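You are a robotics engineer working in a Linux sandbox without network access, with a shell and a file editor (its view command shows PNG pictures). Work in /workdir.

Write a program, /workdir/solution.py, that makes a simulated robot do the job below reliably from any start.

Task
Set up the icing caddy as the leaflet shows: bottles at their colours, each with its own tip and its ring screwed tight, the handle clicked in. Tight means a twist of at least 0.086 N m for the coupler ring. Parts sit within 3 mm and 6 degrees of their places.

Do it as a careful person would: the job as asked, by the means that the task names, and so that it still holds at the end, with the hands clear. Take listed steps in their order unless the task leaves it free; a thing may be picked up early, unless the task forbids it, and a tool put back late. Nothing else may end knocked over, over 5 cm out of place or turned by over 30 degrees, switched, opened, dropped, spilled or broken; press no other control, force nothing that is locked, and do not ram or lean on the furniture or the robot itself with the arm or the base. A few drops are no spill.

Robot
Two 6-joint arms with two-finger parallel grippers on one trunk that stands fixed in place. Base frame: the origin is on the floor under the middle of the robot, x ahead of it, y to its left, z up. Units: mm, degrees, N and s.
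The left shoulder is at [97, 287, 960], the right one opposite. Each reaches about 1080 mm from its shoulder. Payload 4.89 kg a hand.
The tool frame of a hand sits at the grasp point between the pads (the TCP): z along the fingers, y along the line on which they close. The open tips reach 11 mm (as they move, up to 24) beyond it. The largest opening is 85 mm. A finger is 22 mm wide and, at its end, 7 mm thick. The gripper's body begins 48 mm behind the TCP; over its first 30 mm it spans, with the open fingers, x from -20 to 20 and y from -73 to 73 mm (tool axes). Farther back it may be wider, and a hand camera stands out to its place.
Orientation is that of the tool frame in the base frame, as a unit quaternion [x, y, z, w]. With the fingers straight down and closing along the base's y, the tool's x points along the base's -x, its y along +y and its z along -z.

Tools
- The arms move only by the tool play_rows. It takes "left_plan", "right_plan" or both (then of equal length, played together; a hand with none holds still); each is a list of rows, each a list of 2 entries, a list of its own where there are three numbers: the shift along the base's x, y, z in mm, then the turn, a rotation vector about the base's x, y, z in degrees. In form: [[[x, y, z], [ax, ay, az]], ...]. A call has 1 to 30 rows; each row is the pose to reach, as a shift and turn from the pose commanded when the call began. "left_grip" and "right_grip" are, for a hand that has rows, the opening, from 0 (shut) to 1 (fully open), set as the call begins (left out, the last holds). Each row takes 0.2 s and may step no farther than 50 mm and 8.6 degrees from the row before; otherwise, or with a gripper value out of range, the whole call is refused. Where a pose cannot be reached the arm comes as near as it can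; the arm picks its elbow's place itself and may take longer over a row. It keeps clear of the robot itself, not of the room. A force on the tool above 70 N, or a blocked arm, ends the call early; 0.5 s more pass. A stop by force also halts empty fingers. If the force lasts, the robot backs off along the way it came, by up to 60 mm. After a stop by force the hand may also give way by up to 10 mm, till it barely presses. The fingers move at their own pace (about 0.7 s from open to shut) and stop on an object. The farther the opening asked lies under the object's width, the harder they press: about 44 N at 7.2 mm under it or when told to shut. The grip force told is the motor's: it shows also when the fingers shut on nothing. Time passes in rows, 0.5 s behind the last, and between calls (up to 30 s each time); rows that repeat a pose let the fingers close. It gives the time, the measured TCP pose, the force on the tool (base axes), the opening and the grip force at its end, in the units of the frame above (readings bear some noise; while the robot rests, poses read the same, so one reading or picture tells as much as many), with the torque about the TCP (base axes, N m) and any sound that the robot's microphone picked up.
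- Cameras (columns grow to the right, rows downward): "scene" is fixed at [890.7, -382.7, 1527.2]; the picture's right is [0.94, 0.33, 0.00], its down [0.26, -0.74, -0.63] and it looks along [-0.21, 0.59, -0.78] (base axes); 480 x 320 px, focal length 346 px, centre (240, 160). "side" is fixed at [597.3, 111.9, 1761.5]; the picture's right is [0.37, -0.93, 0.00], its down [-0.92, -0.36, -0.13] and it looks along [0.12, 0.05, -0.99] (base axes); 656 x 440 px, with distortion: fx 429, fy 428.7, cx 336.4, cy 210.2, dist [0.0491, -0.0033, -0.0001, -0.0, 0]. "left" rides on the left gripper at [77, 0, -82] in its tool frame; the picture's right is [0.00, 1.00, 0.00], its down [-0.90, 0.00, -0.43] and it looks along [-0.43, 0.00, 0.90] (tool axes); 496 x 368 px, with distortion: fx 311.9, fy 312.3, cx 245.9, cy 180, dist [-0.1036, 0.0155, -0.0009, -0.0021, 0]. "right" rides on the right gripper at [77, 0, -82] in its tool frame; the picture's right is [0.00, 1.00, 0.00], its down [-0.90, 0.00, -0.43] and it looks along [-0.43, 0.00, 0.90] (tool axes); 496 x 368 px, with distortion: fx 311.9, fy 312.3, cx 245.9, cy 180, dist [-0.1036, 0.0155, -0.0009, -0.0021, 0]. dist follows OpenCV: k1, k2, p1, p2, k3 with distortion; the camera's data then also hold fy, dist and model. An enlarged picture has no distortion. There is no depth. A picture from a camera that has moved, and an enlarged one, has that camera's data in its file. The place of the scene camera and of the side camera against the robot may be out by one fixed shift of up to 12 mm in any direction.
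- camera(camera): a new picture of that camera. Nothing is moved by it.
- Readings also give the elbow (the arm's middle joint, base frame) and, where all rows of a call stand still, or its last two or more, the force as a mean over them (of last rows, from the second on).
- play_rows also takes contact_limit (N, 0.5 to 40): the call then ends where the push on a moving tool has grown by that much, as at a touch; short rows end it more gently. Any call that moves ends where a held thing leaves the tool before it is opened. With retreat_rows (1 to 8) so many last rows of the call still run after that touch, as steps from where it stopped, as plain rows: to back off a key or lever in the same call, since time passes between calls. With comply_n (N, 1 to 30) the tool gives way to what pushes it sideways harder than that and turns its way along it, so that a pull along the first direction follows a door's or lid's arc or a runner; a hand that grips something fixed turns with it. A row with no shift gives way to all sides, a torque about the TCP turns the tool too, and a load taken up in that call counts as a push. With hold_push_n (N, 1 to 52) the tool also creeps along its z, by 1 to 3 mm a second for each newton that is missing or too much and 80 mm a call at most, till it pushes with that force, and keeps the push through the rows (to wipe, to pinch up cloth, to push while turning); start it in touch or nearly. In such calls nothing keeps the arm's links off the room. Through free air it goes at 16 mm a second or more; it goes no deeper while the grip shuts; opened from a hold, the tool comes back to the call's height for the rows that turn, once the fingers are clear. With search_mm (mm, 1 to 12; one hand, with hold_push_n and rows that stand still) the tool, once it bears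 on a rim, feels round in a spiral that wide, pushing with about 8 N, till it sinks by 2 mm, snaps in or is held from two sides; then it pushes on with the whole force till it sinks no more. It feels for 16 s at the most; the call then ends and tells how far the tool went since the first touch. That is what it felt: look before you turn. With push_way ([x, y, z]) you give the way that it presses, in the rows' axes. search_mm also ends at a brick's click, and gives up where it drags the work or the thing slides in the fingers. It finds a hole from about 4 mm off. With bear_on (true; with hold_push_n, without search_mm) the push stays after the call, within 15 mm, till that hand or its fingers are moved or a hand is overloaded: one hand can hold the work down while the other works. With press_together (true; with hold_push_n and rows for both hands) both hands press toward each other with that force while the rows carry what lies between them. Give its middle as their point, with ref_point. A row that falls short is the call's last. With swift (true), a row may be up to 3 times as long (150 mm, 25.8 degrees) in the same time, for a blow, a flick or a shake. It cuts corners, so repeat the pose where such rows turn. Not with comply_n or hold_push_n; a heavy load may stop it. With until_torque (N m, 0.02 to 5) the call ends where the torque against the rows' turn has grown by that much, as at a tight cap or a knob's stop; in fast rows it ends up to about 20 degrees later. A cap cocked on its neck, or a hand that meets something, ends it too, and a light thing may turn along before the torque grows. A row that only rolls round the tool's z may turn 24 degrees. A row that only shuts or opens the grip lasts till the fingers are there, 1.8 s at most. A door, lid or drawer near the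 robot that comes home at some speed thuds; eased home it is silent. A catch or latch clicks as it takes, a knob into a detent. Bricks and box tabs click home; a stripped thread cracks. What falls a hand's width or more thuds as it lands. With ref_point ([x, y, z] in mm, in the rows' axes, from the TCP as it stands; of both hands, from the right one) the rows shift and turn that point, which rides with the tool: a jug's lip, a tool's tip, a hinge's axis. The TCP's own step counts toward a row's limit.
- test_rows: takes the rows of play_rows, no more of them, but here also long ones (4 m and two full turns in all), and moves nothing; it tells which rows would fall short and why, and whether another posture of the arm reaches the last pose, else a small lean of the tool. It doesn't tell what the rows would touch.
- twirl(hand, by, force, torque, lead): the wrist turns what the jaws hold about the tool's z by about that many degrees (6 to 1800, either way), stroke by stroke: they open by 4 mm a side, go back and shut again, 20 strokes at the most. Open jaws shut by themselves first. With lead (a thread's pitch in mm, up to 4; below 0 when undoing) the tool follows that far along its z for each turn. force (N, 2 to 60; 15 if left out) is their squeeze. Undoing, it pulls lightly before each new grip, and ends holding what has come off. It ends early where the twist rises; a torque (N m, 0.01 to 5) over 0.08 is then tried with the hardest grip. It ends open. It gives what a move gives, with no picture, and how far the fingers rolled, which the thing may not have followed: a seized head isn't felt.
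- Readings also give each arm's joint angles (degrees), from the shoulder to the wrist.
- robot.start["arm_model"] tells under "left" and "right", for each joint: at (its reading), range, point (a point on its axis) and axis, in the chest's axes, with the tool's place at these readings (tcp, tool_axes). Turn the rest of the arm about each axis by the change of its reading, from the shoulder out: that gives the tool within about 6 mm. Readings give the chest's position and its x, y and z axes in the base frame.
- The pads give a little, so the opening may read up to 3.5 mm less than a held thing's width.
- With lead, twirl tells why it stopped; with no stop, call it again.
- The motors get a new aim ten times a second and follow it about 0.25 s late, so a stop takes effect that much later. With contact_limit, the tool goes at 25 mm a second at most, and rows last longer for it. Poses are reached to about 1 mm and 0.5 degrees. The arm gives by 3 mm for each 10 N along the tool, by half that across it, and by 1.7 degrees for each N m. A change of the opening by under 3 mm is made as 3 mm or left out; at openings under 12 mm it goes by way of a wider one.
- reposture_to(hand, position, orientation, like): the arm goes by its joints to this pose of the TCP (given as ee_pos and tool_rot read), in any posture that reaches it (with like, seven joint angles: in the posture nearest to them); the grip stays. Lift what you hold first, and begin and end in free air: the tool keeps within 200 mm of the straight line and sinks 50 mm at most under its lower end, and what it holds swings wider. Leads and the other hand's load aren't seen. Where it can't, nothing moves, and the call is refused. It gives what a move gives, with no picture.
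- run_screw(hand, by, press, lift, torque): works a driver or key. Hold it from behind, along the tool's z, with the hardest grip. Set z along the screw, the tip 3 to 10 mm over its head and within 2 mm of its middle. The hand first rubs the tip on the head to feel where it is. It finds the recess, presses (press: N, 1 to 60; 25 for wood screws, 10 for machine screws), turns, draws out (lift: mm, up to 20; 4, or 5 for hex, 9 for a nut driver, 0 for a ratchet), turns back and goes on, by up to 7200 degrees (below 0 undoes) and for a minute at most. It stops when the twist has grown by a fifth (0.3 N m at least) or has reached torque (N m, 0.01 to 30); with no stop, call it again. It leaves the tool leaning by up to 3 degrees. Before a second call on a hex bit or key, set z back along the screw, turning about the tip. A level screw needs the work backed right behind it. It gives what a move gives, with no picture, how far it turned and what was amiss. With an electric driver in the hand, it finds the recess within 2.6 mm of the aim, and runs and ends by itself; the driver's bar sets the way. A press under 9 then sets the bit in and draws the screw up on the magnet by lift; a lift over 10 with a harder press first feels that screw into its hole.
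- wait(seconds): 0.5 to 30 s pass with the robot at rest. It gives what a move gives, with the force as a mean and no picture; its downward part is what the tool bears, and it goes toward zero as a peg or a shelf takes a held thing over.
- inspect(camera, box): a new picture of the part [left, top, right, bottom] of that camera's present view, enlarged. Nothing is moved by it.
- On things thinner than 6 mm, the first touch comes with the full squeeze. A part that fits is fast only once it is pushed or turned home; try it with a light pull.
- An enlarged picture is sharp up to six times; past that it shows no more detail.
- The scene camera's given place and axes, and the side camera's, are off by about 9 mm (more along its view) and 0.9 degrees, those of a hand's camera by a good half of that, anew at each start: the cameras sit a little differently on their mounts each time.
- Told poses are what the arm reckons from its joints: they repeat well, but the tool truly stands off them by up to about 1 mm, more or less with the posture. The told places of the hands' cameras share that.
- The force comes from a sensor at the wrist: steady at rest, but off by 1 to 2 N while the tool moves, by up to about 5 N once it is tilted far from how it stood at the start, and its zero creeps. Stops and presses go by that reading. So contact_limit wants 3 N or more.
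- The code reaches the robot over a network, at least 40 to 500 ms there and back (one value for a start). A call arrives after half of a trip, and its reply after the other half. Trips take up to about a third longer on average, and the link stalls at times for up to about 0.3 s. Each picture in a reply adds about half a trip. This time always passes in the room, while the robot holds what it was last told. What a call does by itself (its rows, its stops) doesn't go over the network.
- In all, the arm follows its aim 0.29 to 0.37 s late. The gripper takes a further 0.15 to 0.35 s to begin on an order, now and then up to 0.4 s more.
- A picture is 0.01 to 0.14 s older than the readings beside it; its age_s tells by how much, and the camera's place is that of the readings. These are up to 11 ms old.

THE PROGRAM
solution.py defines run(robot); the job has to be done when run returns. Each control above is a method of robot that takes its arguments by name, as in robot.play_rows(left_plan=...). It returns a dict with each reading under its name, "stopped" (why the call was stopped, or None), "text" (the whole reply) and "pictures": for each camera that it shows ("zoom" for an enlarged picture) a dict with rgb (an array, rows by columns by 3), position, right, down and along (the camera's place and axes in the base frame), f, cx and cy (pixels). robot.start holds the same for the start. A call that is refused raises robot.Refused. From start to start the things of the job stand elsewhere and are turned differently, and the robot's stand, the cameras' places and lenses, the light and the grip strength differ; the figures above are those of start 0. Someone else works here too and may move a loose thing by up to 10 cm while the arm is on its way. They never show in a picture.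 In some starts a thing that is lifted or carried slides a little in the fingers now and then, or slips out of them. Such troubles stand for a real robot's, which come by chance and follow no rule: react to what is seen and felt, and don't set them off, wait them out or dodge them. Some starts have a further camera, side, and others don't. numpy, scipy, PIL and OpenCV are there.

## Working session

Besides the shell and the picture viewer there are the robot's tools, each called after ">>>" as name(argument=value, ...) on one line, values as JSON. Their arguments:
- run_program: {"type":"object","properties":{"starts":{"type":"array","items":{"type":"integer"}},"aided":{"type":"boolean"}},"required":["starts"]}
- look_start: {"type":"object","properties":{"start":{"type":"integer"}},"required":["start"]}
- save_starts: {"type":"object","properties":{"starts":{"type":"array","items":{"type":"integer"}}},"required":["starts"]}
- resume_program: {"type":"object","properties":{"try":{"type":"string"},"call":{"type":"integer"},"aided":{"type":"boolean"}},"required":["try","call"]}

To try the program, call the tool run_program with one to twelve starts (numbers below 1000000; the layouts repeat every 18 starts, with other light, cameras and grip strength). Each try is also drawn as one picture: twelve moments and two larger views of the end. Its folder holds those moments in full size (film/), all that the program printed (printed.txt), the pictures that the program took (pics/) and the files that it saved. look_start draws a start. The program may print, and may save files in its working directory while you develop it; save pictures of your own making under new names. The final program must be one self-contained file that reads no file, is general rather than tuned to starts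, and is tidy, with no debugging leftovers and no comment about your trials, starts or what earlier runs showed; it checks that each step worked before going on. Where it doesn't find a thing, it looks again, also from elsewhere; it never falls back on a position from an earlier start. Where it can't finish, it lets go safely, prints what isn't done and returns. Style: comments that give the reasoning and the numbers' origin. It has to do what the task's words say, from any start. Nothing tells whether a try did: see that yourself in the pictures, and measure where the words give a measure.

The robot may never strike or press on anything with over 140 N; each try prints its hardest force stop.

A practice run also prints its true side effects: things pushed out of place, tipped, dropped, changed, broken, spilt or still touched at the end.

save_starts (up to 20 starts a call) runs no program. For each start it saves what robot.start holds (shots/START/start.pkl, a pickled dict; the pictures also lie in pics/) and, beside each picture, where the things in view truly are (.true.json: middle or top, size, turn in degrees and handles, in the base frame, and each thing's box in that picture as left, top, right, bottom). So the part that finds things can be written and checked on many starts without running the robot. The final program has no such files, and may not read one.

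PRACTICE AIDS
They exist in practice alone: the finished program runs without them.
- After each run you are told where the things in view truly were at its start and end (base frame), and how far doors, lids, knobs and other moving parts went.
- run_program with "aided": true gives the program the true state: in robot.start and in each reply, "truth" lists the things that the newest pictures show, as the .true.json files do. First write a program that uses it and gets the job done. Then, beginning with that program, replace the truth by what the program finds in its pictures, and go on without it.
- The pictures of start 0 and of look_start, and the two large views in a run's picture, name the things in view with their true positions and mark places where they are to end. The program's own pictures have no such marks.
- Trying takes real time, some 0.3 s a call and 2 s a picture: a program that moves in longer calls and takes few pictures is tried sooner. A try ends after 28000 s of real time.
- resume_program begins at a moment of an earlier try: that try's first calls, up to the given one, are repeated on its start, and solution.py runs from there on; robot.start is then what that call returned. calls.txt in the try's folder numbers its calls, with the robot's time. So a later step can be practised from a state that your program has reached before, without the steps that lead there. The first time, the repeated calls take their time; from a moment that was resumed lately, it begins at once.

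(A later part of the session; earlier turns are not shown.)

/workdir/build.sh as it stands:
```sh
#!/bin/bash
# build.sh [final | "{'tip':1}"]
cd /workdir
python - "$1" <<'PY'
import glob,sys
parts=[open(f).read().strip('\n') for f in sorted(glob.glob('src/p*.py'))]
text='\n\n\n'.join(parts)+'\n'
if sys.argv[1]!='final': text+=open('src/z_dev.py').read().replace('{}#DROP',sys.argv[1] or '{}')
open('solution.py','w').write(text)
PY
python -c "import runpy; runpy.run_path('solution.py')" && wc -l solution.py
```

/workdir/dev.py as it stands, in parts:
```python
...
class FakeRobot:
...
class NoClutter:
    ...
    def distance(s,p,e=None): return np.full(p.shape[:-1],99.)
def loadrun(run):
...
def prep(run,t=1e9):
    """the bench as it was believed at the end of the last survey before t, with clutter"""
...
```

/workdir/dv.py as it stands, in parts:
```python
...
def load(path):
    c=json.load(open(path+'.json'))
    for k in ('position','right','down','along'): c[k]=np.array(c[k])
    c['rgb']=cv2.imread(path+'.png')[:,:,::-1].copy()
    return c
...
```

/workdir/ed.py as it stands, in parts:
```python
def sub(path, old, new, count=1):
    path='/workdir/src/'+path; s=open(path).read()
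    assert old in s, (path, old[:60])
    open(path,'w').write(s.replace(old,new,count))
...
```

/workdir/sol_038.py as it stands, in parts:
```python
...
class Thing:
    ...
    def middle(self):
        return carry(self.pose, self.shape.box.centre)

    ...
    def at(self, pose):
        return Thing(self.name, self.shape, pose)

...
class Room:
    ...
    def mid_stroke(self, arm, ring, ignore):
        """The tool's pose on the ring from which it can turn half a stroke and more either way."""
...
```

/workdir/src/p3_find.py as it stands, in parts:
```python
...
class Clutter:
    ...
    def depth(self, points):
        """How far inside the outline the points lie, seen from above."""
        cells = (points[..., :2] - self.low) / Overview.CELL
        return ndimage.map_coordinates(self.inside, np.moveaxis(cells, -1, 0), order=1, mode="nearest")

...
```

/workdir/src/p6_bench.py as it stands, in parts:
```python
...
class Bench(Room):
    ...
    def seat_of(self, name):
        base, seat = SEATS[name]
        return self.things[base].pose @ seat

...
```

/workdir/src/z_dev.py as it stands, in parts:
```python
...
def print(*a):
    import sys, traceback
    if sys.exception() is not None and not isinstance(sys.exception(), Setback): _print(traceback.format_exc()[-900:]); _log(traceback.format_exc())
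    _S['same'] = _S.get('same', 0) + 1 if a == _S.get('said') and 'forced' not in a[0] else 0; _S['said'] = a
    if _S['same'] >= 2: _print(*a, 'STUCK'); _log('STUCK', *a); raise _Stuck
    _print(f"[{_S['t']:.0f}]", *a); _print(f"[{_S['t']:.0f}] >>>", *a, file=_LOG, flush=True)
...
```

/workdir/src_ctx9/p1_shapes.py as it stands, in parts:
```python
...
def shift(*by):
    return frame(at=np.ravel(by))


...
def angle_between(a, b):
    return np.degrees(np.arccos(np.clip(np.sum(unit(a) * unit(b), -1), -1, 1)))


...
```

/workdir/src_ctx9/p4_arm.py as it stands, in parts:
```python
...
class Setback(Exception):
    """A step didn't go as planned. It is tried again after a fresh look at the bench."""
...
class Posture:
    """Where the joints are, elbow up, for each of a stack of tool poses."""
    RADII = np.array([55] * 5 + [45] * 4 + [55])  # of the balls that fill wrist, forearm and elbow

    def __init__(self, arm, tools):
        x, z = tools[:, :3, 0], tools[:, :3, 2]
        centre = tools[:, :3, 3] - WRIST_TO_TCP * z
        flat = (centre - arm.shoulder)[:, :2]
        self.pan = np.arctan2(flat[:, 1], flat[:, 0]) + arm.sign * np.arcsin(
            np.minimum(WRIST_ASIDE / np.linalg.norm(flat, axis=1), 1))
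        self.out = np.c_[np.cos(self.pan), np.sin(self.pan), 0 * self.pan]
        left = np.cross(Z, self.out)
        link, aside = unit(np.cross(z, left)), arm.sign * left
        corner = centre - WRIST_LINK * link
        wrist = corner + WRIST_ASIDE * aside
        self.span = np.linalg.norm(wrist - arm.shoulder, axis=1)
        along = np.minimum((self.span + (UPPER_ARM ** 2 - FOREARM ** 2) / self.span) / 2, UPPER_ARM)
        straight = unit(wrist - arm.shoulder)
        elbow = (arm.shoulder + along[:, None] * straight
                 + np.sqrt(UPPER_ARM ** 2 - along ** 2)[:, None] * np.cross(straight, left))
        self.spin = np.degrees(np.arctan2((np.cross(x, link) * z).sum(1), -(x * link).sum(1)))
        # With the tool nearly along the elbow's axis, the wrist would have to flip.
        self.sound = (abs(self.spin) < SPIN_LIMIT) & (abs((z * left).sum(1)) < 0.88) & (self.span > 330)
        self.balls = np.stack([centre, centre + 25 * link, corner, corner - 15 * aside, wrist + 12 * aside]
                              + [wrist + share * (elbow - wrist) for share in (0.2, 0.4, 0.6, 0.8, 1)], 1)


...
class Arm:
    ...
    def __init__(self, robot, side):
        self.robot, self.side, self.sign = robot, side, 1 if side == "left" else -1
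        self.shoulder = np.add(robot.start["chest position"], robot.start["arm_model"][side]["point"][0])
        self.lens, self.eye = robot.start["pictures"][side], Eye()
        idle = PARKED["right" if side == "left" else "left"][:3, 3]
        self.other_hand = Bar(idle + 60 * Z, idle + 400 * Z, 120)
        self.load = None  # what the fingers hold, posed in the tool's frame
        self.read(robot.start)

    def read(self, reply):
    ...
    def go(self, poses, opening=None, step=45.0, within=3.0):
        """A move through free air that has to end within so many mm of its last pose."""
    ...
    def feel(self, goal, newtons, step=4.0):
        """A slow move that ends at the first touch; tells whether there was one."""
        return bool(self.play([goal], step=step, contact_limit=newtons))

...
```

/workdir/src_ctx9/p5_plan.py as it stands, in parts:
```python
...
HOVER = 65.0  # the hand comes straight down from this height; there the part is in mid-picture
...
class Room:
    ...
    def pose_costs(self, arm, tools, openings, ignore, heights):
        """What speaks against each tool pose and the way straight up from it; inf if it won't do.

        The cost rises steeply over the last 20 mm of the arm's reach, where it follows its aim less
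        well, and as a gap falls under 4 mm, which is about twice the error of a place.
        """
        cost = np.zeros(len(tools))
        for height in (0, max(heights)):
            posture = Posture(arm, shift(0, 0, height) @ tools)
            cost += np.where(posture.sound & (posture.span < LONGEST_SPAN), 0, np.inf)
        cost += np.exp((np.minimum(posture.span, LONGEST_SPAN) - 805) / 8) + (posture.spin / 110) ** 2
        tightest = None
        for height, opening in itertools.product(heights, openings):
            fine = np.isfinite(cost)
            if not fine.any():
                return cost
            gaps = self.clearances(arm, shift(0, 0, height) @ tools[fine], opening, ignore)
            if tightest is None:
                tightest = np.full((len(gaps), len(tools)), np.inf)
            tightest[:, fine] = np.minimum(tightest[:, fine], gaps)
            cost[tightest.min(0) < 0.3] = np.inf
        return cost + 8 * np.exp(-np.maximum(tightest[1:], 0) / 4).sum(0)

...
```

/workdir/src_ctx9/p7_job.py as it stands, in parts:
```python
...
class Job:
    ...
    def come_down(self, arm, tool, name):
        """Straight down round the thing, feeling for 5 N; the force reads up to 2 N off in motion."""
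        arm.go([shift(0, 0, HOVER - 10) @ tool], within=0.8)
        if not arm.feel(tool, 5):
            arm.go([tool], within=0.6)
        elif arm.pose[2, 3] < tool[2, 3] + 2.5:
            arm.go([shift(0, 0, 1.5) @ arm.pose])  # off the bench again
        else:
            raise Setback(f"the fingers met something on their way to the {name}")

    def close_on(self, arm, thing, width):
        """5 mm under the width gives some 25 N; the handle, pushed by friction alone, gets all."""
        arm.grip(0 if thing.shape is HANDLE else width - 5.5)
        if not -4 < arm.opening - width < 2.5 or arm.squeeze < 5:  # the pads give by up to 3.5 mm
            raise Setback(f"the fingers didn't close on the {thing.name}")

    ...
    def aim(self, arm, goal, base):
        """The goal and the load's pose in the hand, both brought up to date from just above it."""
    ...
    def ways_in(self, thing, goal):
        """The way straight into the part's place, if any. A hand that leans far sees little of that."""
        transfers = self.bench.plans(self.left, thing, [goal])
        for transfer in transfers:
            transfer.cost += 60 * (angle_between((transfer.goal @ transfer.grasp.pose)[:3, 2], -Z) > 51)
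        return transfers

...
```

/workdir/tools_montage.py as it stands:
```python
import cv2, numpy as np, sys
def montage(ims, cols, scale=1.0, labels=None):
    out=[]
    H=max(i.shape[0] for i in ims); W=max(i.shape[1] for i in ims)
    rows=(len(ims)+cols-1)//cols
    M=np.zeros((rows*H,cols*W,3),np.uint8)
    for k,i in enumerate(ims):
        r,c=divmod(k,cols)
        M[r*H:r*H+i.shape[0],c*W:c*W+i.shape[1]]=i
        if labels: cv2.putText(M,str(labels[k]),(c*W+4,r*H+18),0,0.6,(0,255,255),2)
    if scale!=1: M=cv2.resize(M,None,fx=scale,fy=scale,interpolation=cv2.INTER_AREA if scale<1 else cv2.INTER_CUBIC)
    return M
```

>>> run_program(starts=[469,476,480,468], aided=true)

```text
start 469: the program ran to its end; ended at 712 s after 295 calls; force stops 0; side effects: none; picture: runs/040_start469/film.png
truly, at the start (base frame, mm): pink icing bottle middle [846.0, 372.0, 785.0], turned 104.0 degrees; silver icing tip middle [973.0, 75.0, 757.0], turned 96.0 degrees; green icing bottle middle [747.0, 357.0, 785.0], turned -132.0 degrees; gold icing tip middle [1017.0, -40.0, 757.0], turned -146.0 degrees; blue icing bottle middle [946.0, 310.0, 785.0], turned 79.0 degrees; black icing tip middle [925.0, 161.0, 757.0], turned -38.0 degrees; coupler ring middle [785.0, 7.0, 748.0], turned -118.0 degrees; coupler ring middle [704.0, 29.0, 748.0], turned -10.0 degrees; coupler ring middle [667.0, -81.0, 748.0], turned -114.0 degrees; caddy handle middle [824.0, 447.0, 819.0], turned 2.0 degrees; tape spool middle [808.0, -372.0, 825.0], turned 155.0 degrees; empty core middle [808.0, -372.0, 824.0], turned 108.0 degrees; nozzle stand middle [856.0, -25.0, 751.0], turned -90.0 degrees; wide tape dispenser middle [776.0, -389.0, 797.0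], turned -90.0 degrees; tape spool middle [808.0, -450.0, 825.0], turned 155.0 degrees; empty core middle [808.0, -450.0, 824.0], turned 108.0 degrees
truly, at the end (base frame, mm): pink icing bottle middle [837.0, 265.0, 797.0], turned 0.0 degrees; silver icing tip middle [836.0, 265.0, 851.0], turned 67.0 degrees; green icing bottle middle [836.0, 200.0, 797.0], turned -180.0 degrees; gold icing tip middle [1063.0, -96.0, 748.0], turned 159.0 degrees; blue icing bottle middle [837.0, 134.0, 797.0], turned 90.0 degrees; black icing tip middle [837.0, 134.0, 851.0], turned 95.0 degrees; coupler ring middle [785.0, 7.0, 748.0], turned -118.0 degrees; coupler ring middle [704.0, 29.0, 748.0], turned -10.0 degrees; coupler ring middle [667.0, -81.0, 748.0], turned -114.0 degrees; caddy handle middle [824.0, 447.0, 819.0], turned 2.0 degrees; nozzle stand middle [856.0, -25.0, 751.0], turned -90.0 degrees; icing caddy middle [836.0, 200.0, 760.0], turned -90.0 degrees; leaflet middle [1119.0, 244.0, 873.0], turned -91.0 degrees; tape spool middle [808.0, -372.0, 825.0], turned 155.0 degrees; empty core middle [808.0, -372.0, 824.0], turned 108.0 degrees
[303] Setback: forced drop.
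[509] Setback: no hand can get at the gold tip.
[605] Setback: no hand can get at the gold tip.
Setback: no hand can get at the gold tip. STUCK

start 476: the program ran to its end; ended at 1050 s after 423 calls; force stops 0; side effects: none; picture: runs/040_start476/film.png
truly, at the start (base frame, mm): pink icing bottle middle [777.0, 380.0, 785.0], turned -67.0 degrees; silver icing tip middle [912.0, 55.0, 757.0], turned 97.0 degrees; green icing bottle middle [732.0, 160.0, 785.0], turned 104.0 degrees; gold icing tip middle [831.0, -134.0, 757.0], turned 42.0 degrees; blue icing bottle middle [923.0, 372.0, 785.0], turned 17.0 degrees; black icing tip middle [800.0, 23.0, 757.0], turned 3.0 degrees; coupler ring middle [657.0, 179.0, 748.0], turned 43.0 degrees; coupler ring middle [668.0, -29.0, 748.0], turned 118.0 degrees; coupler ring middle [726.0, -108.0, 748.0], turned -174.0 degrees; caddy handle middle [912.0, 486.0, 819.0], turned 2.0 degrees; lid middle [419.0, 661.0, 1115.0], turned 9.0 degrees; glass storage jar middle [419.0, 661.0, 1030.0], turned 9.0 degrees; nozzle stand middle [856.0, -25.0, 751.0], turned -90.0 degrees; tape spool middle [808.0, -372.0, 825.0], turned 155.0 degrees; empty core middle [808.0, -372.0, 824.0], turned 108.0 degrees; icing caddy middle [836.0, 200.0, 760.0], turned -90.0 degrees
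truly, at the end (base frame, mm): pink icing bottle middle [837.0, 266.0, 797.0], turned -90.0 degrees; silver icing tip middle [836.0, 266.0, 851.0], turned 95.0 degrees; green icing bottle middle [836.0, 200.0, 797.0], turned 1.0 degrees; gold icing tip middle [835.0, 200.0, 851.0], turned -8.0 degrees; blue icing bottle middle [836.0, 134.0, 797.0], turned 0.0 degrees; black icing tip middle [836.0, 134.0, 851.0], turned -26.0 degrees; coupler ring middle [659.0, 236.0, 748.0], turned 43.0 degrees; coupler ring middle [668.0, -29.0, 748.0], turned 118.0 degrees; coupler ring middle [726.0, -108.0, 748.0], turned -174.0 degrees; caddy handle middle [912.0, 486.0, 819.0], turned 2.0 degrees; lid middle [419.0, 661.0, 1115.0], turned 9.0 degrees; glass storage jar middle [419.0, 661.0, 1030.0], turned 9.0 degrees
[310] Setback: forced drop.
[720] Setback: forced drop.
[1050] Not done: blue ring, pink ring, green ring, handle.

start 480: the program ran to its end; ended at 1368 s after 488 calls; force stops 0; side effects: none; picture: runs/040_start480/film.png
truly, at the start (base frame, mm): pink icing bottle middle [732.0, 408.0, 785.0], turned -79.0 degrees; silver icing tip middle [800.0, -28.0, 757.0], turned -102.0 degrees; green icing bottle middle [735.0, 322.0, 785.0], turned -57.0 degrees; gold icing tip middle [791.0, -135.0, 757.0], turned 160.0 degrees; blue icing bottle middle [954.0, 276.0, 785.0], turned -115.0 degrees; black icing tip middle [954.0, 146.0, 767.0], turned 129.0 degrees; coupler ring middle [693.0, 176.0, 748.0], turned 46.0 degrees; coupler ring middle [665.0, -35.0, 748.0], turned -131.0 degrees; coupler ring middle [712.0, -100.0, 748.0], turned 72.0 degrees; caddy handle middle [808.0, 490.0, 819.0], turned -1.0 degrees;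 glass storage jar middle [419.0, 661.0, 1030.0], turned 9.0 degrees; golden syrup bottle middle [278.0, 633.0, 1031.0], turned -1.0 degrees; lid middle [419.0, 661.0, 1115.0], turned 9.0 degrees; tape spool middle [808.0, -372.0, 825.0], turned 155.0 degrees; empty core middle [808.0, -372.0, 824.0], turned 108.0 degrees
truly, at the end (base frame, mm): pink icing bottle middle [837.0, 266.0, 797.0], turned -180.0 degrees; silver icing tip middle [837.0, 266.0, 851.0], turned -93.0 degrees; green icing bottle middle [837.0, 200.0, 797.0], turned -180.0 degrees; gold icing tip middle [957.0, -303.0, 748.0], turned -169.0 degrees; blue icing bottle middle [837.0, 134.0, 797.0], turned -90.0 degrees; black icing tip middle [837.0, 134.0, 851.0], turned 65.0 degrees; coupler ring middle [693.0, 176.0, 748.0], turned 46.0 degrees; coupler ring middle [665.0, -35.0, 748.0], turned -131.0 degrees; coupler ring middle [712.0, -100.0, 748.0], turned 72.0 degrees; caddy handle middle [808.0, 490.0, 819.0], turned -1.0 degrees; icing caddy middle [836.0, 200.0, 760.0], turned -90.0 degrees; nozzle stand middle [945.0, 80.0, 751.0], turned -89.0 degrees; leaflet middle [1108.0, 283.0, 873.0], turned -93.0 degrees; handle rest middle [808.0, 490.0, 757.0], turned -91.0 degrees
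[326] Setback: forced drop.
[783] Setback: the gold tip isn't in sight.
[1082] Setback: the gold tip isn't in sight.
Setback: the gold tip isn't in sight. STUCK

start 468: the program ran to its end; ended at 1465 s after 548 calls; force stops 0; side effects: none; picture: runs/040_start468/film.png
truly, at the start (base frame, mm): pink icing bottle middle [739.0, 322.0, 785.0], turned -54.0 degrees; silver icing tip middle [941.0, -16.0, 767.0], turned -35.0 degrees; green icing bottle middle [731.0, 402.0, 785.0], turned -45.0 degrees; gold icing tip middle [884.0, -117.0, 757.0], turned 41.0 degrees; blue icing bottle middle [954.0, 318.0, 785.0], turned -95.0 degrees; black icing tip middle [971.0, 83.0, 747.0], turned -106.0 degrees; coupler ring middle [672.0, -6.0, 748.0], turned -88.0 degrees; coupler ring middle [707.0, 48.0, 748.0], turned -90.0 degrees; coupler ring middle [704.0, -101.0, 748.0], turned 177.0 degrees; caddy handle middle [863.0, 487.0, 819.0], turned 1.0 degrees; glass storage jar middle [419.0, 661.0, 1030.0], turned 9.0 degrees; lid middle [419.0, 661.0, 1115.0], turned 9.0 degrees; icing caddy middle [836.0, 200.0, 760.0], turned -90.0 degrees; tape spool middle [808.0, -372.0, 825.0], turned 155.0 degrees; empty core middle [808.0, -372.0, 824.0], turned 108.0 degrees
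truly, at the end (base frame, mm): pink icing bottle middle [836.0, 266.0, 797.0], turned -90.0 degrees; silver icing tip middle [836.0, 266.0, 851.0], turned -66.0 degrees; green icing bottle middle [837.0, 200.0, 797.0], turned -180.0 degrees; gold icing tip middle [816.0, -84.0, 748.0], turned -104.0 degrees; blue icing bottle middle [837.0, 134.0, 797.0], turned -90.0 degrees; black icing tip middle [837.0, 134.0, 851.0], turned -89.0 degrees; coupler ring middle [672.0, -6.0, 748.0], turned -88.0 degrees; coupler ring middle [707.0, 48.0, 748.0], turned -90.0 degrees; coupler ring middle [704.0, -101.0, 748.0], turned 177.0 degrees; caddy handle middle [863.0, 487.0, 819.0], turned 1.0 degrees; nozzle stand middle [923.0, 23.0, 751.0], turned -87.0 degrees; icing caddy middle [836.0, 200.0, 760.0], turned -90.0 degrees; tape spool middle [808.0, -372.0, 825.0], turned 155.0 degrees; empty core middle [808.0, -372.0, 824.0], turned 108.0 degrees; wide tape dispenser middle [776.0, -389.0, 797.0], turned -90.0 degrees; tape spool middle [808.0, -450.0, 825.0], turned 155.0 degrees
[312] Setback: forced drop.
[911] Setback: forced drop.
[1207] Setback: the left arm was stopped: stopped in row 3 (left hand): the arm was blocked (forearm on something outside); the commanded pose is now the measured one.
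[1336] Setback: the left arm was stopped: stopped in row 3 (left hand): the arm was blocked (forearm on something outside); the commanded pose is now the measured one.
Setback: the left arm was stopped: stopped in row 3 (left hand): the arm was blocked (forearm on something outside); the commanded pose is now the measured one. STUCK
```

```bash
cd /workdir && grep -n "TAKE\|PLANT\|>>>\|blocked\|survey\|lowered" runs/040_start468/log.txt | tail -n 32 | cut -c1-230; echo; tail -n 14 runs/040_start468/log.txt | cut -c1-330
```

```text
36:[308] PLANTED [ 979.8 -199.8  740.1]
37:[312] >>> Setback: forced drop.
45:[443] survey 2 level 740.1 wall 582 mount [ 3.  -4.4  0.1] cpu 94
47:[443] TAKE silver tip left cost 11.6 open 32 lean 30 yaw 15 -> lean 30 yaw -14 [836.6 265.1 833.9]
53:[481]   lowered -0.3
56:[485] TAKE black tip left cost 39.3 open 42 lean 24 yaw 2 -> lean 24 yaw -75 [678.  172.6 751.3]
60:[528]   lowered -0.2
64:[635]   close black tip [1001.1  -98.2  747.7] tilt 102 edges 0.52 colour 0.19 MISTAKEN
68:[658] survey 3 level 740.1 wall 582 mount [ 3.  -4.4  0.1] cpu 137
70:[658] TAKE black tip left cost 10.1 open 32 lean 52 yaw -88 -> lean 50 yaw -15 [836.2 133.6 834. ]
75:[697]   lowered 0.5
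77:[701] TAKE gold tip right cost 41.4 open 48 lean 24 yaw 3 -> lean 9 yaw 2 [686.  244.8 751.3]
81:[751]   lowered -0.6
87:[864] survey 4 level 740.1 wall 582 mount [ 3.  -4.4  0.1] cpu 171
89:[864] TAKE gold tip right cost 14.8 open 48 lean 6 yaw -13 -> lean 24 yaw 135 [ 955.4 -186.4  751.3]
91:[907] PLANTED [ 967.2 -174.6  740.1]
92:[911] >>> Setback: forced drop.
98:[1024] survey 5 level 740.1 wall 582 mount [ 3.  -4.4  0.1] cpu 204
100:[1024] TAKE gold tip right cost 36.0 open 30 lean 12 yaw -136 -> lean 12 yaw -45 [825.9 -95.9 751.3]
104:[1079]   lowered 0.3
110:[1188] survey 6 level 740.1 wall 582 mount [ 3.  -4.4  0.1] cpu 235
112:[1188] TAKE gold tip left cost 10.7 open 32 lean 59 yaw 133 -> lean 40 yaw 1 [837.  199.8 834. ]
115:[1207]     l [808.6 -75.7 769.7] F [ 1.4  0.  -0.6] Tz -0.1 w 32.0 g 0.1 | stopped in row 3 (left hand): the arm was blocked (forearm on something outside); the commanded pose is now th ['the left forearm leant on something, u
116:[1207] >>> Setback: the left arm was stopped: stopped in row 3 (left hand): the arm was blocked (forearm on something outside); the commanded pose is now the measured one.
143:[1316] survey 7 level 740.1 wall 582 mount [ 3.  -4.4  0.1] cpu 264
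145:[1316] TAKE gold tip left cost 10.7 open 32 lean 59 yaw 133 -> lean 40 yaw 1 [836.9 199.8 834.1]
151:[1336]     l [809.1 -74.8 781.8] F [ 1.6 -0.3 -0.8] Tz -0.09 w 32.4 g 0.1 | stopped in row 3 (left hand): the arm was blocked (forearm on something outside); the commanded pose is now th ['the left forearm leant on something, 
152:[1336] >>> Setback: the left arm was stopped: stopped in row 3 (left hand): the arm was blocked (forearm on something outside); the commanded pose is now the measured one.
178:[1443] survey 8 level 740.1 wall 582 mount [ 3.  -4.4  0.1] cpu 293
180:[1443] TAKE gold tip left cost 10.7 open 32 lean 59 yaw 133 -> lean 40 yaw 1 [836.9 199.9 833.9]
188:[1465]     l [807.6 -75.5 771.3] F [1.  0.  0.3] Tz -0.07 w 31.5 g 0.1 | stopped in row 3 (left hand): the arm was blocked (forearm on something outside); the commanded pose is now th ['the left forearm leant on something, up 
189:[1465] STUCK Setback: the left arm was stopped: stopped in row 3 (left hand): the arm was blocked (forearm on something outside); the commanded pose is now the measured one.

[1443]       caddy:0.48 leaflet:0.78/0.31/0.28 rest:0.59/0.35/0.31 rack:0.65/0.29/0.08 <blue bottle 0.53> <pink bottle 0.55> <green bottle 0.52> <black tip 0.59> <silver tip 0.49> pink ring:0.60/0.58/0.58 green ring:0.58/0.58/0.11 blue ring:0.58/0.11 pink ring:0.60/0.05 pink ring:0.52/0.05 pink ring:0.16/0.16/0.08 green ring:0.5
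[1443] survey 8 level 740.1 wall 582 mount [ 3.  -4.4  0.1] cpu 293
[1443]       caddy [836. 200. 760.]; leaflet [1093.  231.  864.]; rest [863. 487. 757.]; rack [922.  22. 751.]; handle [863. 487. 820.]; pink ring [707.  48. 749.]; green ring [ 704. -102.  749.]; blue ring [671.  -7. 749.]; gold tip [816. -84. 749.] tilt 99
[1443] TAKE gold tip left cost 10.7 open 32 lean 59 yaw 133 -> lean 40 yaw 1 [836.9 199.9 833.9]
[1452]     l [812.3 -61.  837.9] F [-0.6  0.6 -1.2] Tz 0.11 w 31.5 g 0.0 |  ['hardest press of base, trunk or arm so far: 90 N']
[1456]     l [806.7 -73.5 827.1] F [ 1.5  0.  -0.2] Tz -0.1 w 31.5 g 0.2 |  ['hardest press of base, trunk or arm so far: 90 N']
[1456]   refit gold tip d [ 0.4 -0.3  0. ] turn [0.  0.  0.7] m 0.51 #88
[1458]     l [806.6 -73.4 816.9] F [ 1.6 -0.1 -0.2] Tz -0.1 w 31.5 g 0.0 |  ['hardest press of base, trunk or arm so far: 90 N']
[1459]     l [806.5 -74.9 816.5] F [ 1.4  0.2 -0.5] Tz -0.09 w 31.5 g 0.0 |  ['hardest press of base, trunk or arm so far: 90 N']
[1460]     l [806.5 -73.3 816.8] F [ 1.3  0.  -0.6] Tz -0.07 w 31.5 g 0.0 |  ['hardest press of base, trunk or arm so far: 90 N']
[1464]     l [807.3 -73.8 769.6] F [ 1.5 -0.2 -0.8] Tz -0.07 w 31.5 g 0.1 |  ['the left forearm leant on something, up to 43 N', 'hardest press of base, trunk or arm so far: 90 N']
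[1465]     l [807.6 -75.5 771.3] F [1.  0.  0.3] Tz -0.07 w 31.5 g 0.1 | stopped in row 3 (left hand): the arm was blocked (forearm on something outside); the commanded pose is now th ['the left forearm leant on something, up to 77 N', 'hardest press of base, trunk or arm so far: 90 N']
[1465] STUCK Setback: the left arm was stopped: stopped in row 3 (left hand): the arm was blocked (forearm on something outside); the commanded pose is now the measured one.
[1465] end cpu 293
```

View /workdir/runs/040_start468/film.png

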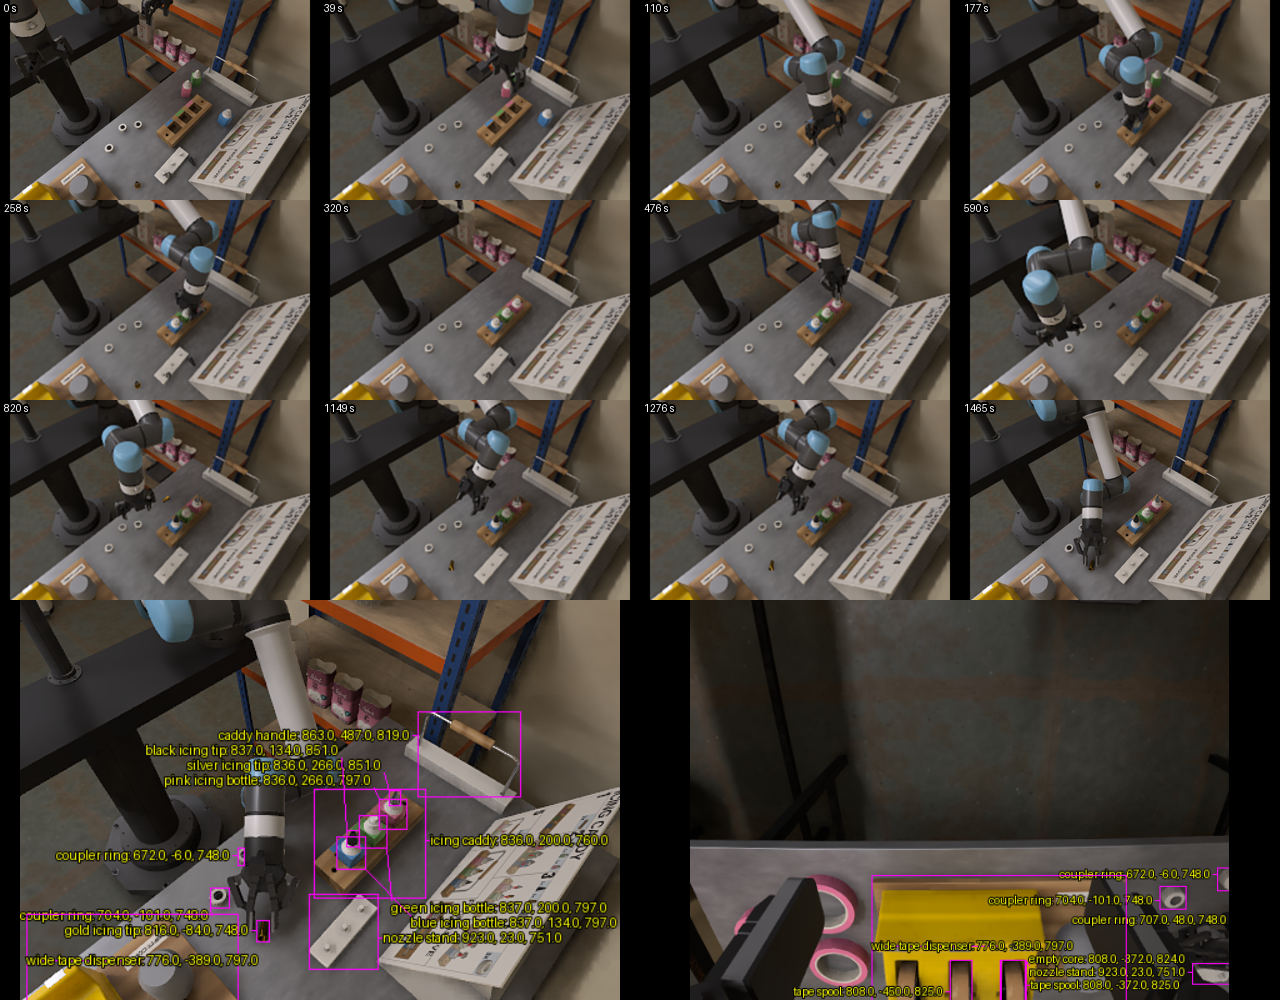

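```bash
cd /workdir && sed -n '113,115p;146,151p' runs/040_start468/log.txt | cut -c1-300; cat > t_fore.py <<'E'
from dev import *
V,job=loadrun('040_start468'); v=V[-1]; print(v.t,v.tool[:3,3])
for z in (v.tool[2,3],785,770,762):
    tool=shift(0,0,z-v.tool[2,3])@v.tool; P=Posture(job.left,tool[None])
    print(z,'span',P.span,'gaps',P.balls[0,:,2]-Posture.RADII-740)
print(P.balls[0].round(), tool[:3,2])
am=FakeRobot(0).start['arm_model']['left']
for k in am: print(k,np.array(am[k]).round(1).tolist())
E
python t_fore.py; grep -il "leant" runs/*/log.txt | head -20
```

```text
[1201]   refit gold tip d [ 0.3 -0.5  0. ] turn [-0.   0.   0.3] m 0.51 #76
[1206]     l [807.5 -74.5 769.7] F [ 1.2  0.2 -0.2] Tz -0.08 w 32.0 g 0.1 |  ['the left forearm leant on something, up to 51 N', 'hardest press of base, trunk or arm so far: 50 N']
[1207]     l [808.6 -75.7 769.7] F [ 1.4  0.  -0.6] Tz -0.1 w 32.0 g 0.1 | stopped in row 3 (left hand): the arm was blocked (forearm on something outside); the commanded pose is now th ['the left forearm leant on something, up to 91 N', 'hardest press of base, trunk or arm so far: 90 N']
[1324]     l [812.4 -60.5 837.7] F [-0.7  0.7 -1.7] Tz 0.11 w 32.4 g 0.1 |  ['hardest press of base, trunk or arm so far: 90 N']
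[1328]     l [805.6 -73.5 827.4] F [ 1.8  0.2 -0.3] Tz -0.15 w 32.4 g 0.0 |  ['hardest press of base, trunk or arm so far: 90 N']
[1328]   refit gold tip d [ 0.2 -0.3  0. ] turn [0.  0.  0.5] m 0.51 #82
[1330]     l [806.3 -74.3 817. ] F [1.6 0.1 0. ] Tz -0.11 w 32.4 g 0.0 |  ['hardest press of base, trunk or arm so far: 90 N']
[1334]     l [807.5 -73.8 768.3] F [ 1.4  0.1 -0.7] Tz -0.11 w 32.4 g 0.0 |  ['the left forearm leant on something, up to 44 N', 'hardest press of base, trunk or arm so far: 90 N']
[1336]     l [809.1 -74.8 781.8] F [ 1.6 -0.3 -0.8] Tz -0.09 w 32.4 g 0.1 | stopped in row 3 (left hand): the arm was blocked (forearm on something outside); the commanded pose is now th ['the left forearm leant on something, up to 79 N', 'hardest press of base, trunk or arm so far: 90 N']
1455.9 [806.7 -73.5 827.1]
827.1 span [632.17] gaps [154.44 175.22  71.3   71.3   71.3  141.19 201.08 260.96 320.85 370.73]
785 span [639.77] gaps [112.34 133.12  29.2   29.2   29.2  101.52 163.83 226.14 288.45 340.76]
770 span [643.12] gaps [ 97.34 118.12  14.2   14.2   14.2   87.26 150.31 213.36 276.41 329.47]
762 span [645.04] gaps [ 89.34 110.12   6.2    6.2    6.2   79.63 143.05 206.47 269.9  323.32]
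[[ 664.   79.  884.]
 [ 678.   75.  905.]
 [ 612.   97.  801.]
 [ 607.   83.  801.]
 [ 657.  235.  801.]
 [ 610.  238.  865.]
 [ 566.  253.  928.]
 [ 522.  267.  991.]
 [ 478.  282. 1055.]
 [ 435.  296. 1118.]] [ 0.59 -0.63 -0.51]
at [-15.6, -7.3, 0.0, 115.7, 108.4, 90.0, -15.6]
range [[-170.0, 170.0], [-95.0, 112.0], [0.0, 0.0], [2.0, 164.0], [-66.0, 273.0], [-170.0, 170.0], [-175.0, 175.0]]
point [[60.0, 420.0, 0.0], [97.2, 287.1, 0.0], [97.2, 287.1, 0.0], [9.6, 398.6, 421.5], [367.9, 498.9, 297.9], [402.1, 376.6, 297.9], [498.4, 403.5, 197.9]]
axis [[0.0, 0.0, -1.0], [-0.3, 1.0, 0.0], [0.0, 0.0, 0.0], [-0.3, 1.0, 0.0], [0.3, -1.0, 0.0], [1.0, 0.3, 0.0], [-0.0, 0.0, 1.0]]
runs/026_start209/log.txt
runs/029_start307/log.txt
runs/040_start468/log.txtTraceback (most recent call last):
  File "/workdir/t_fore.py", line 8, in <module>
    for k in am: print(k,np.array(am[k]).round(1).tolist())
                         ~~~~~~~~~~~~~~~~~~~~~^^^
numpy._core._exceptions._UFuncOutputCastingError: Cannot cast ufunc 'multiply' output from dtype('float64') to dtype('bool') with casting rule 'same_kind'
```

```bash
cd /workdir && ls runs/040_start468/film | tail -n 4; python - <<'E'
import cv2,glob
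f=sorted(glob.glob('/workdir/runs/040_start468/film/*'))
for x in f[-3:]: print(x,cv2.imread(x).shape)
im=cv2.imread('/workdir/runs/040_start468/film.png')[600:1000,0:640]
c=[x for x in f if 'scene' in x] or f
im=cv2.imread(c[-1]); cv2.imwrite('/workdir/v/a.png',cv2.resize(im,None,fx=1000/im.shape[1],fy=1000/im.shape[1],interpolation=cv2.INTER_CUBIC))
E
```

```text
08_820s.png
09_1149s.png
10_1276s.png
11_1465s.png
/workdir/runs/040_start468/film/09_1149s.png (400, 640, 3)
/workdir/runs/040_start468/film/10_1276s.png (400, 640, 3)
/workdir/runs/040_start468/film/11_1465s.png (400, 640, 3)
```

View /workdir/v/a.png

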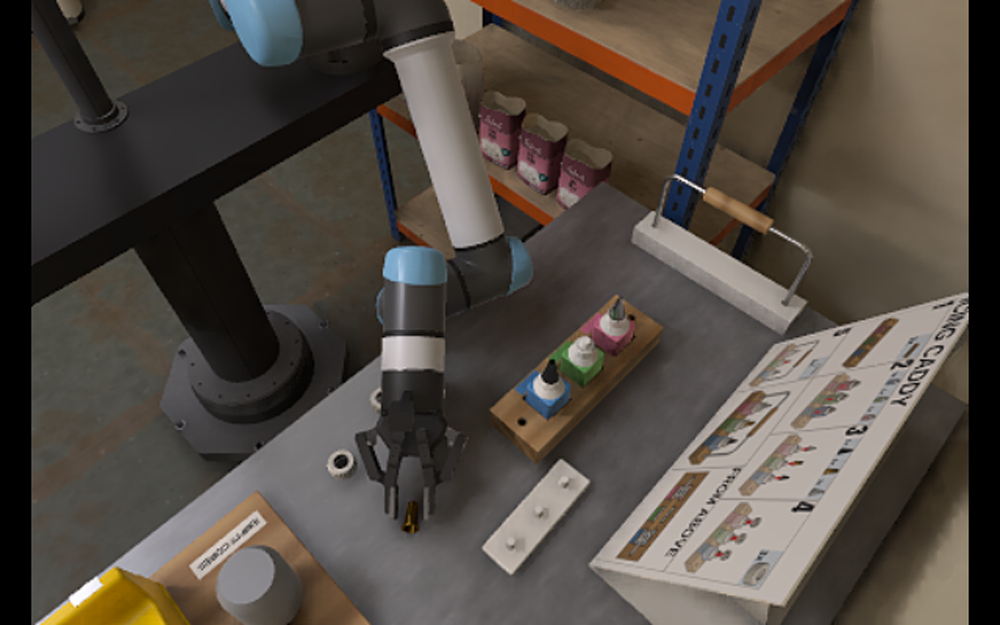

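```bash
cd /workdir && grep -h -m2 "leant" runs/026_start209/log.txt runs/029_start307/log.txt | cut -c1-260; python - <<'E'
from ed import *
sub('p4_arm.py','''    RADII = np.array([55] * 5 + [45] * 4 + [55])  # of the balls that fill wrist, forearm and elbow''',
'''    RADII = np.array([55] * 7 + [45] * 4 + [55])  # of the balls that fill wrist, forearm and elbow''')
sub('p4_arm.py','''        self.balls = np.stack([centre, centre + 25 * link, corner, corner - 15 * aside, wrist + 12 * aside]
                              + [wrist + share * (elbow - wrist) for share in (0.2, 0.4, 0.6, 0.8, 1)], 1)''',
'''        # The wrist's housings stand out past their joints, by up to 70 mm at the rims of their caps.
        caps = [centre - 20 * z, corner - 30 * link, wrist + 12 * aside]
        self.balls = np.stack([centre, centre + 25 * link, corner, corner - 15 * aside] + caps
                              + [wrist + share * (elbow - wrist) for share in (0.2, 0.4, 0.6, 0.8, 1)], 1)''')
sub('p4_arm.py','''        self.load = None  # what the fingers hold, posed in the tool's frame
''','''        self.load = None  # what the fingers hold, posed in the tool's frame
        self.barred = []  # tool poses on the way down to which the arm met something
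''')
sub('p5_plan.py','''        well, and as a gap falls under 4 mm, which is about twice the error of a place.
        """
        cost = np.zeros(len(tools))
''','''        well, and as a gap falls under 4 mm, which is about twice the error of a place. A pose within
        some 30 mm and 25 degrees of a barred one is a last resort.
        """
        cost = np.zeros(len(tools))
        for pose in arm.barred:
            cost += 100 * np.exp(-(((tools - pose) / (0.6, 0.6, 0.6, 30)) ** 2).sum((1, 2)))
''')
sub('p7_job.py','''        """Straight down round the thing, feeling for 5 N; the force reads up to 2 N off in motion."""
        arm.go([shift(0, 0, HOVER - 10) @ tool], within=0.8)
        if not arm.feel(tool, 5):
            arm.go([tool], within=0.6)
        elif arm.pose[2, 3] < tool[2, 3] + 2.5:
            arm.go([shift(0, 0, 1.5) @ arm.pose])  # off the bench again
        else:
            raise Setback(f"the fingers met something on their way to the {name}")
''','''        """Straight down round the thing, feeling for 5 N; the force reads up to 2 N off in motion.

        A touch behind the wrist's sensor isn't felt, but it leaves the hand short of its aim.
        """
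        arm.go([shift(0, 0, HOVER - 10) @ tool], within=0.8)
        touched = arm.feel(tool, 5)
        if arm.pose[2, 3] - tool[2, 3] > (2.5 if touched else 5):
            arm.barred.append(tool)
            raise Setback(f"the {arm.side} arm met something on its way to the {name}")
        if touched:
            arm.go([shift(0, 0, 1.5) @ arm.pose])  # off the bench again
        else:
            arm.go([tool], within=0.6)
''')
E
python - <<'E'
import os; os.chdir('/workdir')
from dev import *
V,job=loadrun('040_start468'); v=V[-1]; b=job.bench
tool=shift(0,0,770-v.tool[2,3])@v.tool; P=Posture(job.left,tool[None]); print('gaps at the contact',P.balls[0,:,2]-Posture.RADII-740)
t=b.things['gold tip']; goal=b.seat_of('gold tip')
for tr in job.ways_in(t,goal): print('direct',tr.cost,angle_between(tr.tool[:3,2],-Z),Posture(job.left,tr.tool[None]).balls[0,:,2].min()-740)
E
head -c 1800 t_plan.py
```

```text
[5]     l [ 616.2  459.8 1024.2] F [-0.8  0.7  0.5] Tz 0.0 w 85.2 g 0.0 | stopped in row 4 (left hand): the arm was blocked (forearm on something outside); the commanded pose is now th ['the left forearm leant on something, up to 80 N', 'hardest press of base,
[7]     l [ 613.5  449.6 1014.8] F [-0.5  0.2  0.7] Tz 0.01 w 85.2 g 0.1 | stopped in row 3 (left hand): the arm was blocked (forearm on something outside); the commanded pose is now th ['the left forearm leant on something, up to 80 N', 'hardest press of base
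[599]     r [1010.5  -54.4  769.6] F [-3.5 -3.2  0.9] Tz -0.14 w 32.3 g 0.0 |  ['the right forearm leant on something, up to 6 N']
[600]     r [1010.4  -54.   768.8] F [-4.  -3.4  0.8] Tz -0.17 w 32.3 g 0.1 |  ['the right forearm leant on something, up to 12 N']
gaps at the contact [ 97.34 118.12  14.2   14.2  107.45 -10.74  14.2   87.26 150.31 213.36 276.41 329.47]
direct 12.057147821639669 49.49030549249808 88.77728313121872
from dev import *
for run,names in (('017_start4',['blue bottle']),('017_start0',['black tip']),('017_start2',['gold tip']),('017_start3',['handle']),('017_start1',[])):
    V,job=loadrun(run); b=job.bench
    if run=='017_start1': b.things=dict([v for v in V if 1260<v.t<1275][-1].things); names=['handle']; b.wall=543
    b.ground=np.vstack([carry(t.pose,t.shape.bounds)[:,:2] for t in b.others('leaflet')])
    for n in names:
        for v in V[::-1]:
            if n in v.things and (v.things[n].tilt>30 or 'tip' not in n): b.things[n]=v.things[n]; break
        t=b.things[n]; goal=b.things[SEATS[n][0]].pose@SEATS[n][1]; t0=time.time()
        show=lambda p:f"{p.arm.side} cost {p.cost:.1f} w {p.grasp.width} open {p.grasp.opening} lean {angle_between(p.tool[:3,2],-Z):.0f} yaw {wrap(heading(p.tool[:3,0])-180):.0f} goal {p.goal[:3,3].round()} tilt {angle_between(p.goal[:3,2],Z):.0f}"
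        print(run,n,t.middle.round(),round(t.tilt),'direct',[show(p) for p in b.plans(job.left,t,[goal])],round(time.time()-t0,1))
        if n!='handle':
            D=sorted(job.detours_for(t,goal),key=lambda p:p.cost); print('   detour',len(D),[show(p) for p in D[:1]],round(time.time()-t0,1))
    if run=='017_start3':
        for c in COLOURS:
            ring=Thing(c+' ring',RING,b.things[c+' bottle'].pose@SEATS[c+' ring'][1]); t0=time.time()
            tool=b.mid_stroke(job.left,ring,[c+' ring',c+' bottle',TIP_OF[c]+' tip']); print('  stroke',c,angle_between(tool[:3,2],-Z).round(),wrap(heading(tool[:3,0])-180).round(),round(time.time()-t0,1))
```

```bash
cd /workdir && grep -B6 -m1 "leant" runs/029_start307/log.txt | cut -c1-200; cat > t_fore2.py <<'E'
from dev import *
V,job,b,W,ov=prep('029_start307',560)
v=[v for v in V if not v.side_ok and v.t<599][-1]; print(v.t,v.tool[:3,3],v.tool[:3,2],b.things['caddy'].middle)
tool=shift(np.array([1010.5,-54.4,769.6])-v.tool[:3,3])@v.tool; P=Posture(job.right,tool[None])
for c,r in zip(P.balls[0],Posture.RADII): print(c.round(),'bench',round(c[2]-r-740),'clutter',round(float(b.clutter.distance(c[None])[0])-r),'depth',b.clutter.depth(c[None]).round())
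E
python t_fore2.py
```

```text
[559]   close silver tip [989.  177.4 746.2] tilt 105 edges 0.40 colour 0.78
[559]       caddy:0.50 leaflet:0.69/0.35/0.26 rest:0.58/0.36/0.30 rack:0.64/0.25 <blue bottle 0.52> <pink bottle 0.51> <green bottle 0.51> <black tip 0.62> pink ring:0.60/0.58/0.57 green ring:0.58/0.5
[559] survey 3 level 739.4 wall 542 mount [ 1.  -4.3 -2.2] cpu 114
[559]       caddy [836. 200. 759.]; leaflet [1114.  245.  864.]; rest [824. 447. 756.]; rack [856. -25. 750.]; handle [824. 447. 819.]; pink ring [704.  29. 748.]; green ring [786.   8. 748.]; blue ri
[586] TAKE gold tip right cost 31.6 open 32 lean 40 yaw 60 -> lean 40 yaw 15 [758.  -84.  739.4]
[592]   refit gold tip d [ 0.3 -0.9  0. ] turn [0. 0. 0.] m 0.50 #61
[599]     r [1010.5  -54.4  769.6] F [-3.5 -3.2  0.9] Tz -0.14 w 32.3 g 0.0 |  ['the right forearm leant on something, up to 6 N']
592.2 [1010.   -53.1  832.6] [ 0.32  0.55 -0.77] [836.21 200.07 759.42]
[ 933. -189.  956.] bench 161 clutter 45 depth [-39.]
[ 956. -186.  967.] bench 172 clutter 69 depth [-60.]
[ 844. -198.  912.] bench 117 clutter 2 depth [-8.]
[ 843. -183.  912.] bench 117 clutter 16 depth [-23.]
[ 927. -200.  971.] bench 176 clutter 42 depth [-29.]
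[ 817. -201.  898.] bench 103 clutter -2 depth [-8.]
[ 860. -344.  912.] bench 117 clutter -18 depth [89.]
[ 783. -340.  930.] bench 145 clutter 11 depth [122.]
[ 707. -348.  949.] bench 164 clutter 29 depth [99.]
[ 632. -357.  967.] bench 182 clutter 48 depth [24.]
[ 556. -365.  986.] bench 201 clutter 78 depth [-52.]
[ 480. -373. 1004.] bench 209 clutter 79 depth [-58.]
```

```bash
cd /workdir && cat > t_reg.py <<'E'
import sys,glob,pickle,numpy as np,cv2,runpy
from multiprocessing import Pool
import dev
OLD=runpy.run_path('sol_038.py')
def pick():
    out={}
    for f in sorted(glob.glob('runs/02[0-9]*/dev.pkl')+glob.glob('runs/030*/dev.pkl')+glob.glob('runs/01[789]*/dev.pkl')):
        out[int(f.split('start')[1].split('/')[0])%18]=f.split('/')[1]
    return out
def costs(G,run):
    d=pickle.load(open(f'runs/{run}/dev.pkl','rb')); g=G if isinstance(G,dict) else vars(G)
    job=g['Job'](dev.FakeRobot(int(run.split('start')[1]))); b=job.bench; b.level=d['level']
    shape=lambda n: g['HANDLE'] if n=='handle' else g['kinds'](n)[0].shape
    T=max((v['things'] for v in d['views'] if v['t']<330 and v['load'] is None and all(v['things'][n][2,3]<745 for n in g['BOTTLE_NAMES'] if n in v['things'])),key=len)
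    b.things={n:g['Thing'](n,shape(n),p) for n,p in T.items()}; b.wall=b.things['rest'].middle[1]+95; b.clutter=dev.NoClutter()
    out={}
    for n in g['SEATS']:
        if n not in b.things: out[n]=np.nan; goal=b.seat_of(n); b.things[n]=g['Thing'](n,shape(n),goal); continue
        goal=b.seat_of(n); w=job.ways_in(b.things[n],goal); out[n]=w[0].cost if w else np.inf
        b.things[n]=b.things[n].at(w[0].goal if w else goal)
        if 'ring' in n:
            c=n.split()[0]; t=b.mid_stroke(job.left,b.things[n],[n,c+' bottle',g['TIP_OF'][c]+' tip']); out[n+' lean']=dev.angle_between(t[:3,2],-dev.Z)
    return out
def one(a):
    s,run=a; o,n=costs(OLD,run),costs(dev,run)
    return s,run,{k:(round(o[k],1),round(n[k],1)) for k in o if not np.isclose(o[k],n[k],atol=0.5,equal_nan=True)},sum(np.isnan(v) for v in o.values())
with Pool(4) as p:
    for r in p.map(one,sorted(pick().items())): print(*r)
E
python t_reg.py 2>&1 | sed 's/np.float64//g'
```

```text
0 030_start414 {} 0
1 030_start415 {} 0
2 030_start416 {} 0
3 023_start75 {} 0
4 030_start400 {} 0
5 025_start203 {} 0
6 025_start204 {} 0
7 025_start205 {} 0
8 029_start314 {} 0
9 029_start315 {} 0
10 026_start208 {} 0
11 029_start209 {} 0
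12 026_start210 {} 0
13 030_start409 {} 0
14 026_start212 {} 0
15 026_start213 {} 0
16 026_start214 {} 0
17 030_start413 {} 0
```

```bash
cd /workdir && ./build.sh "{'bay':2}"
```

```text
2288 solution.py
```

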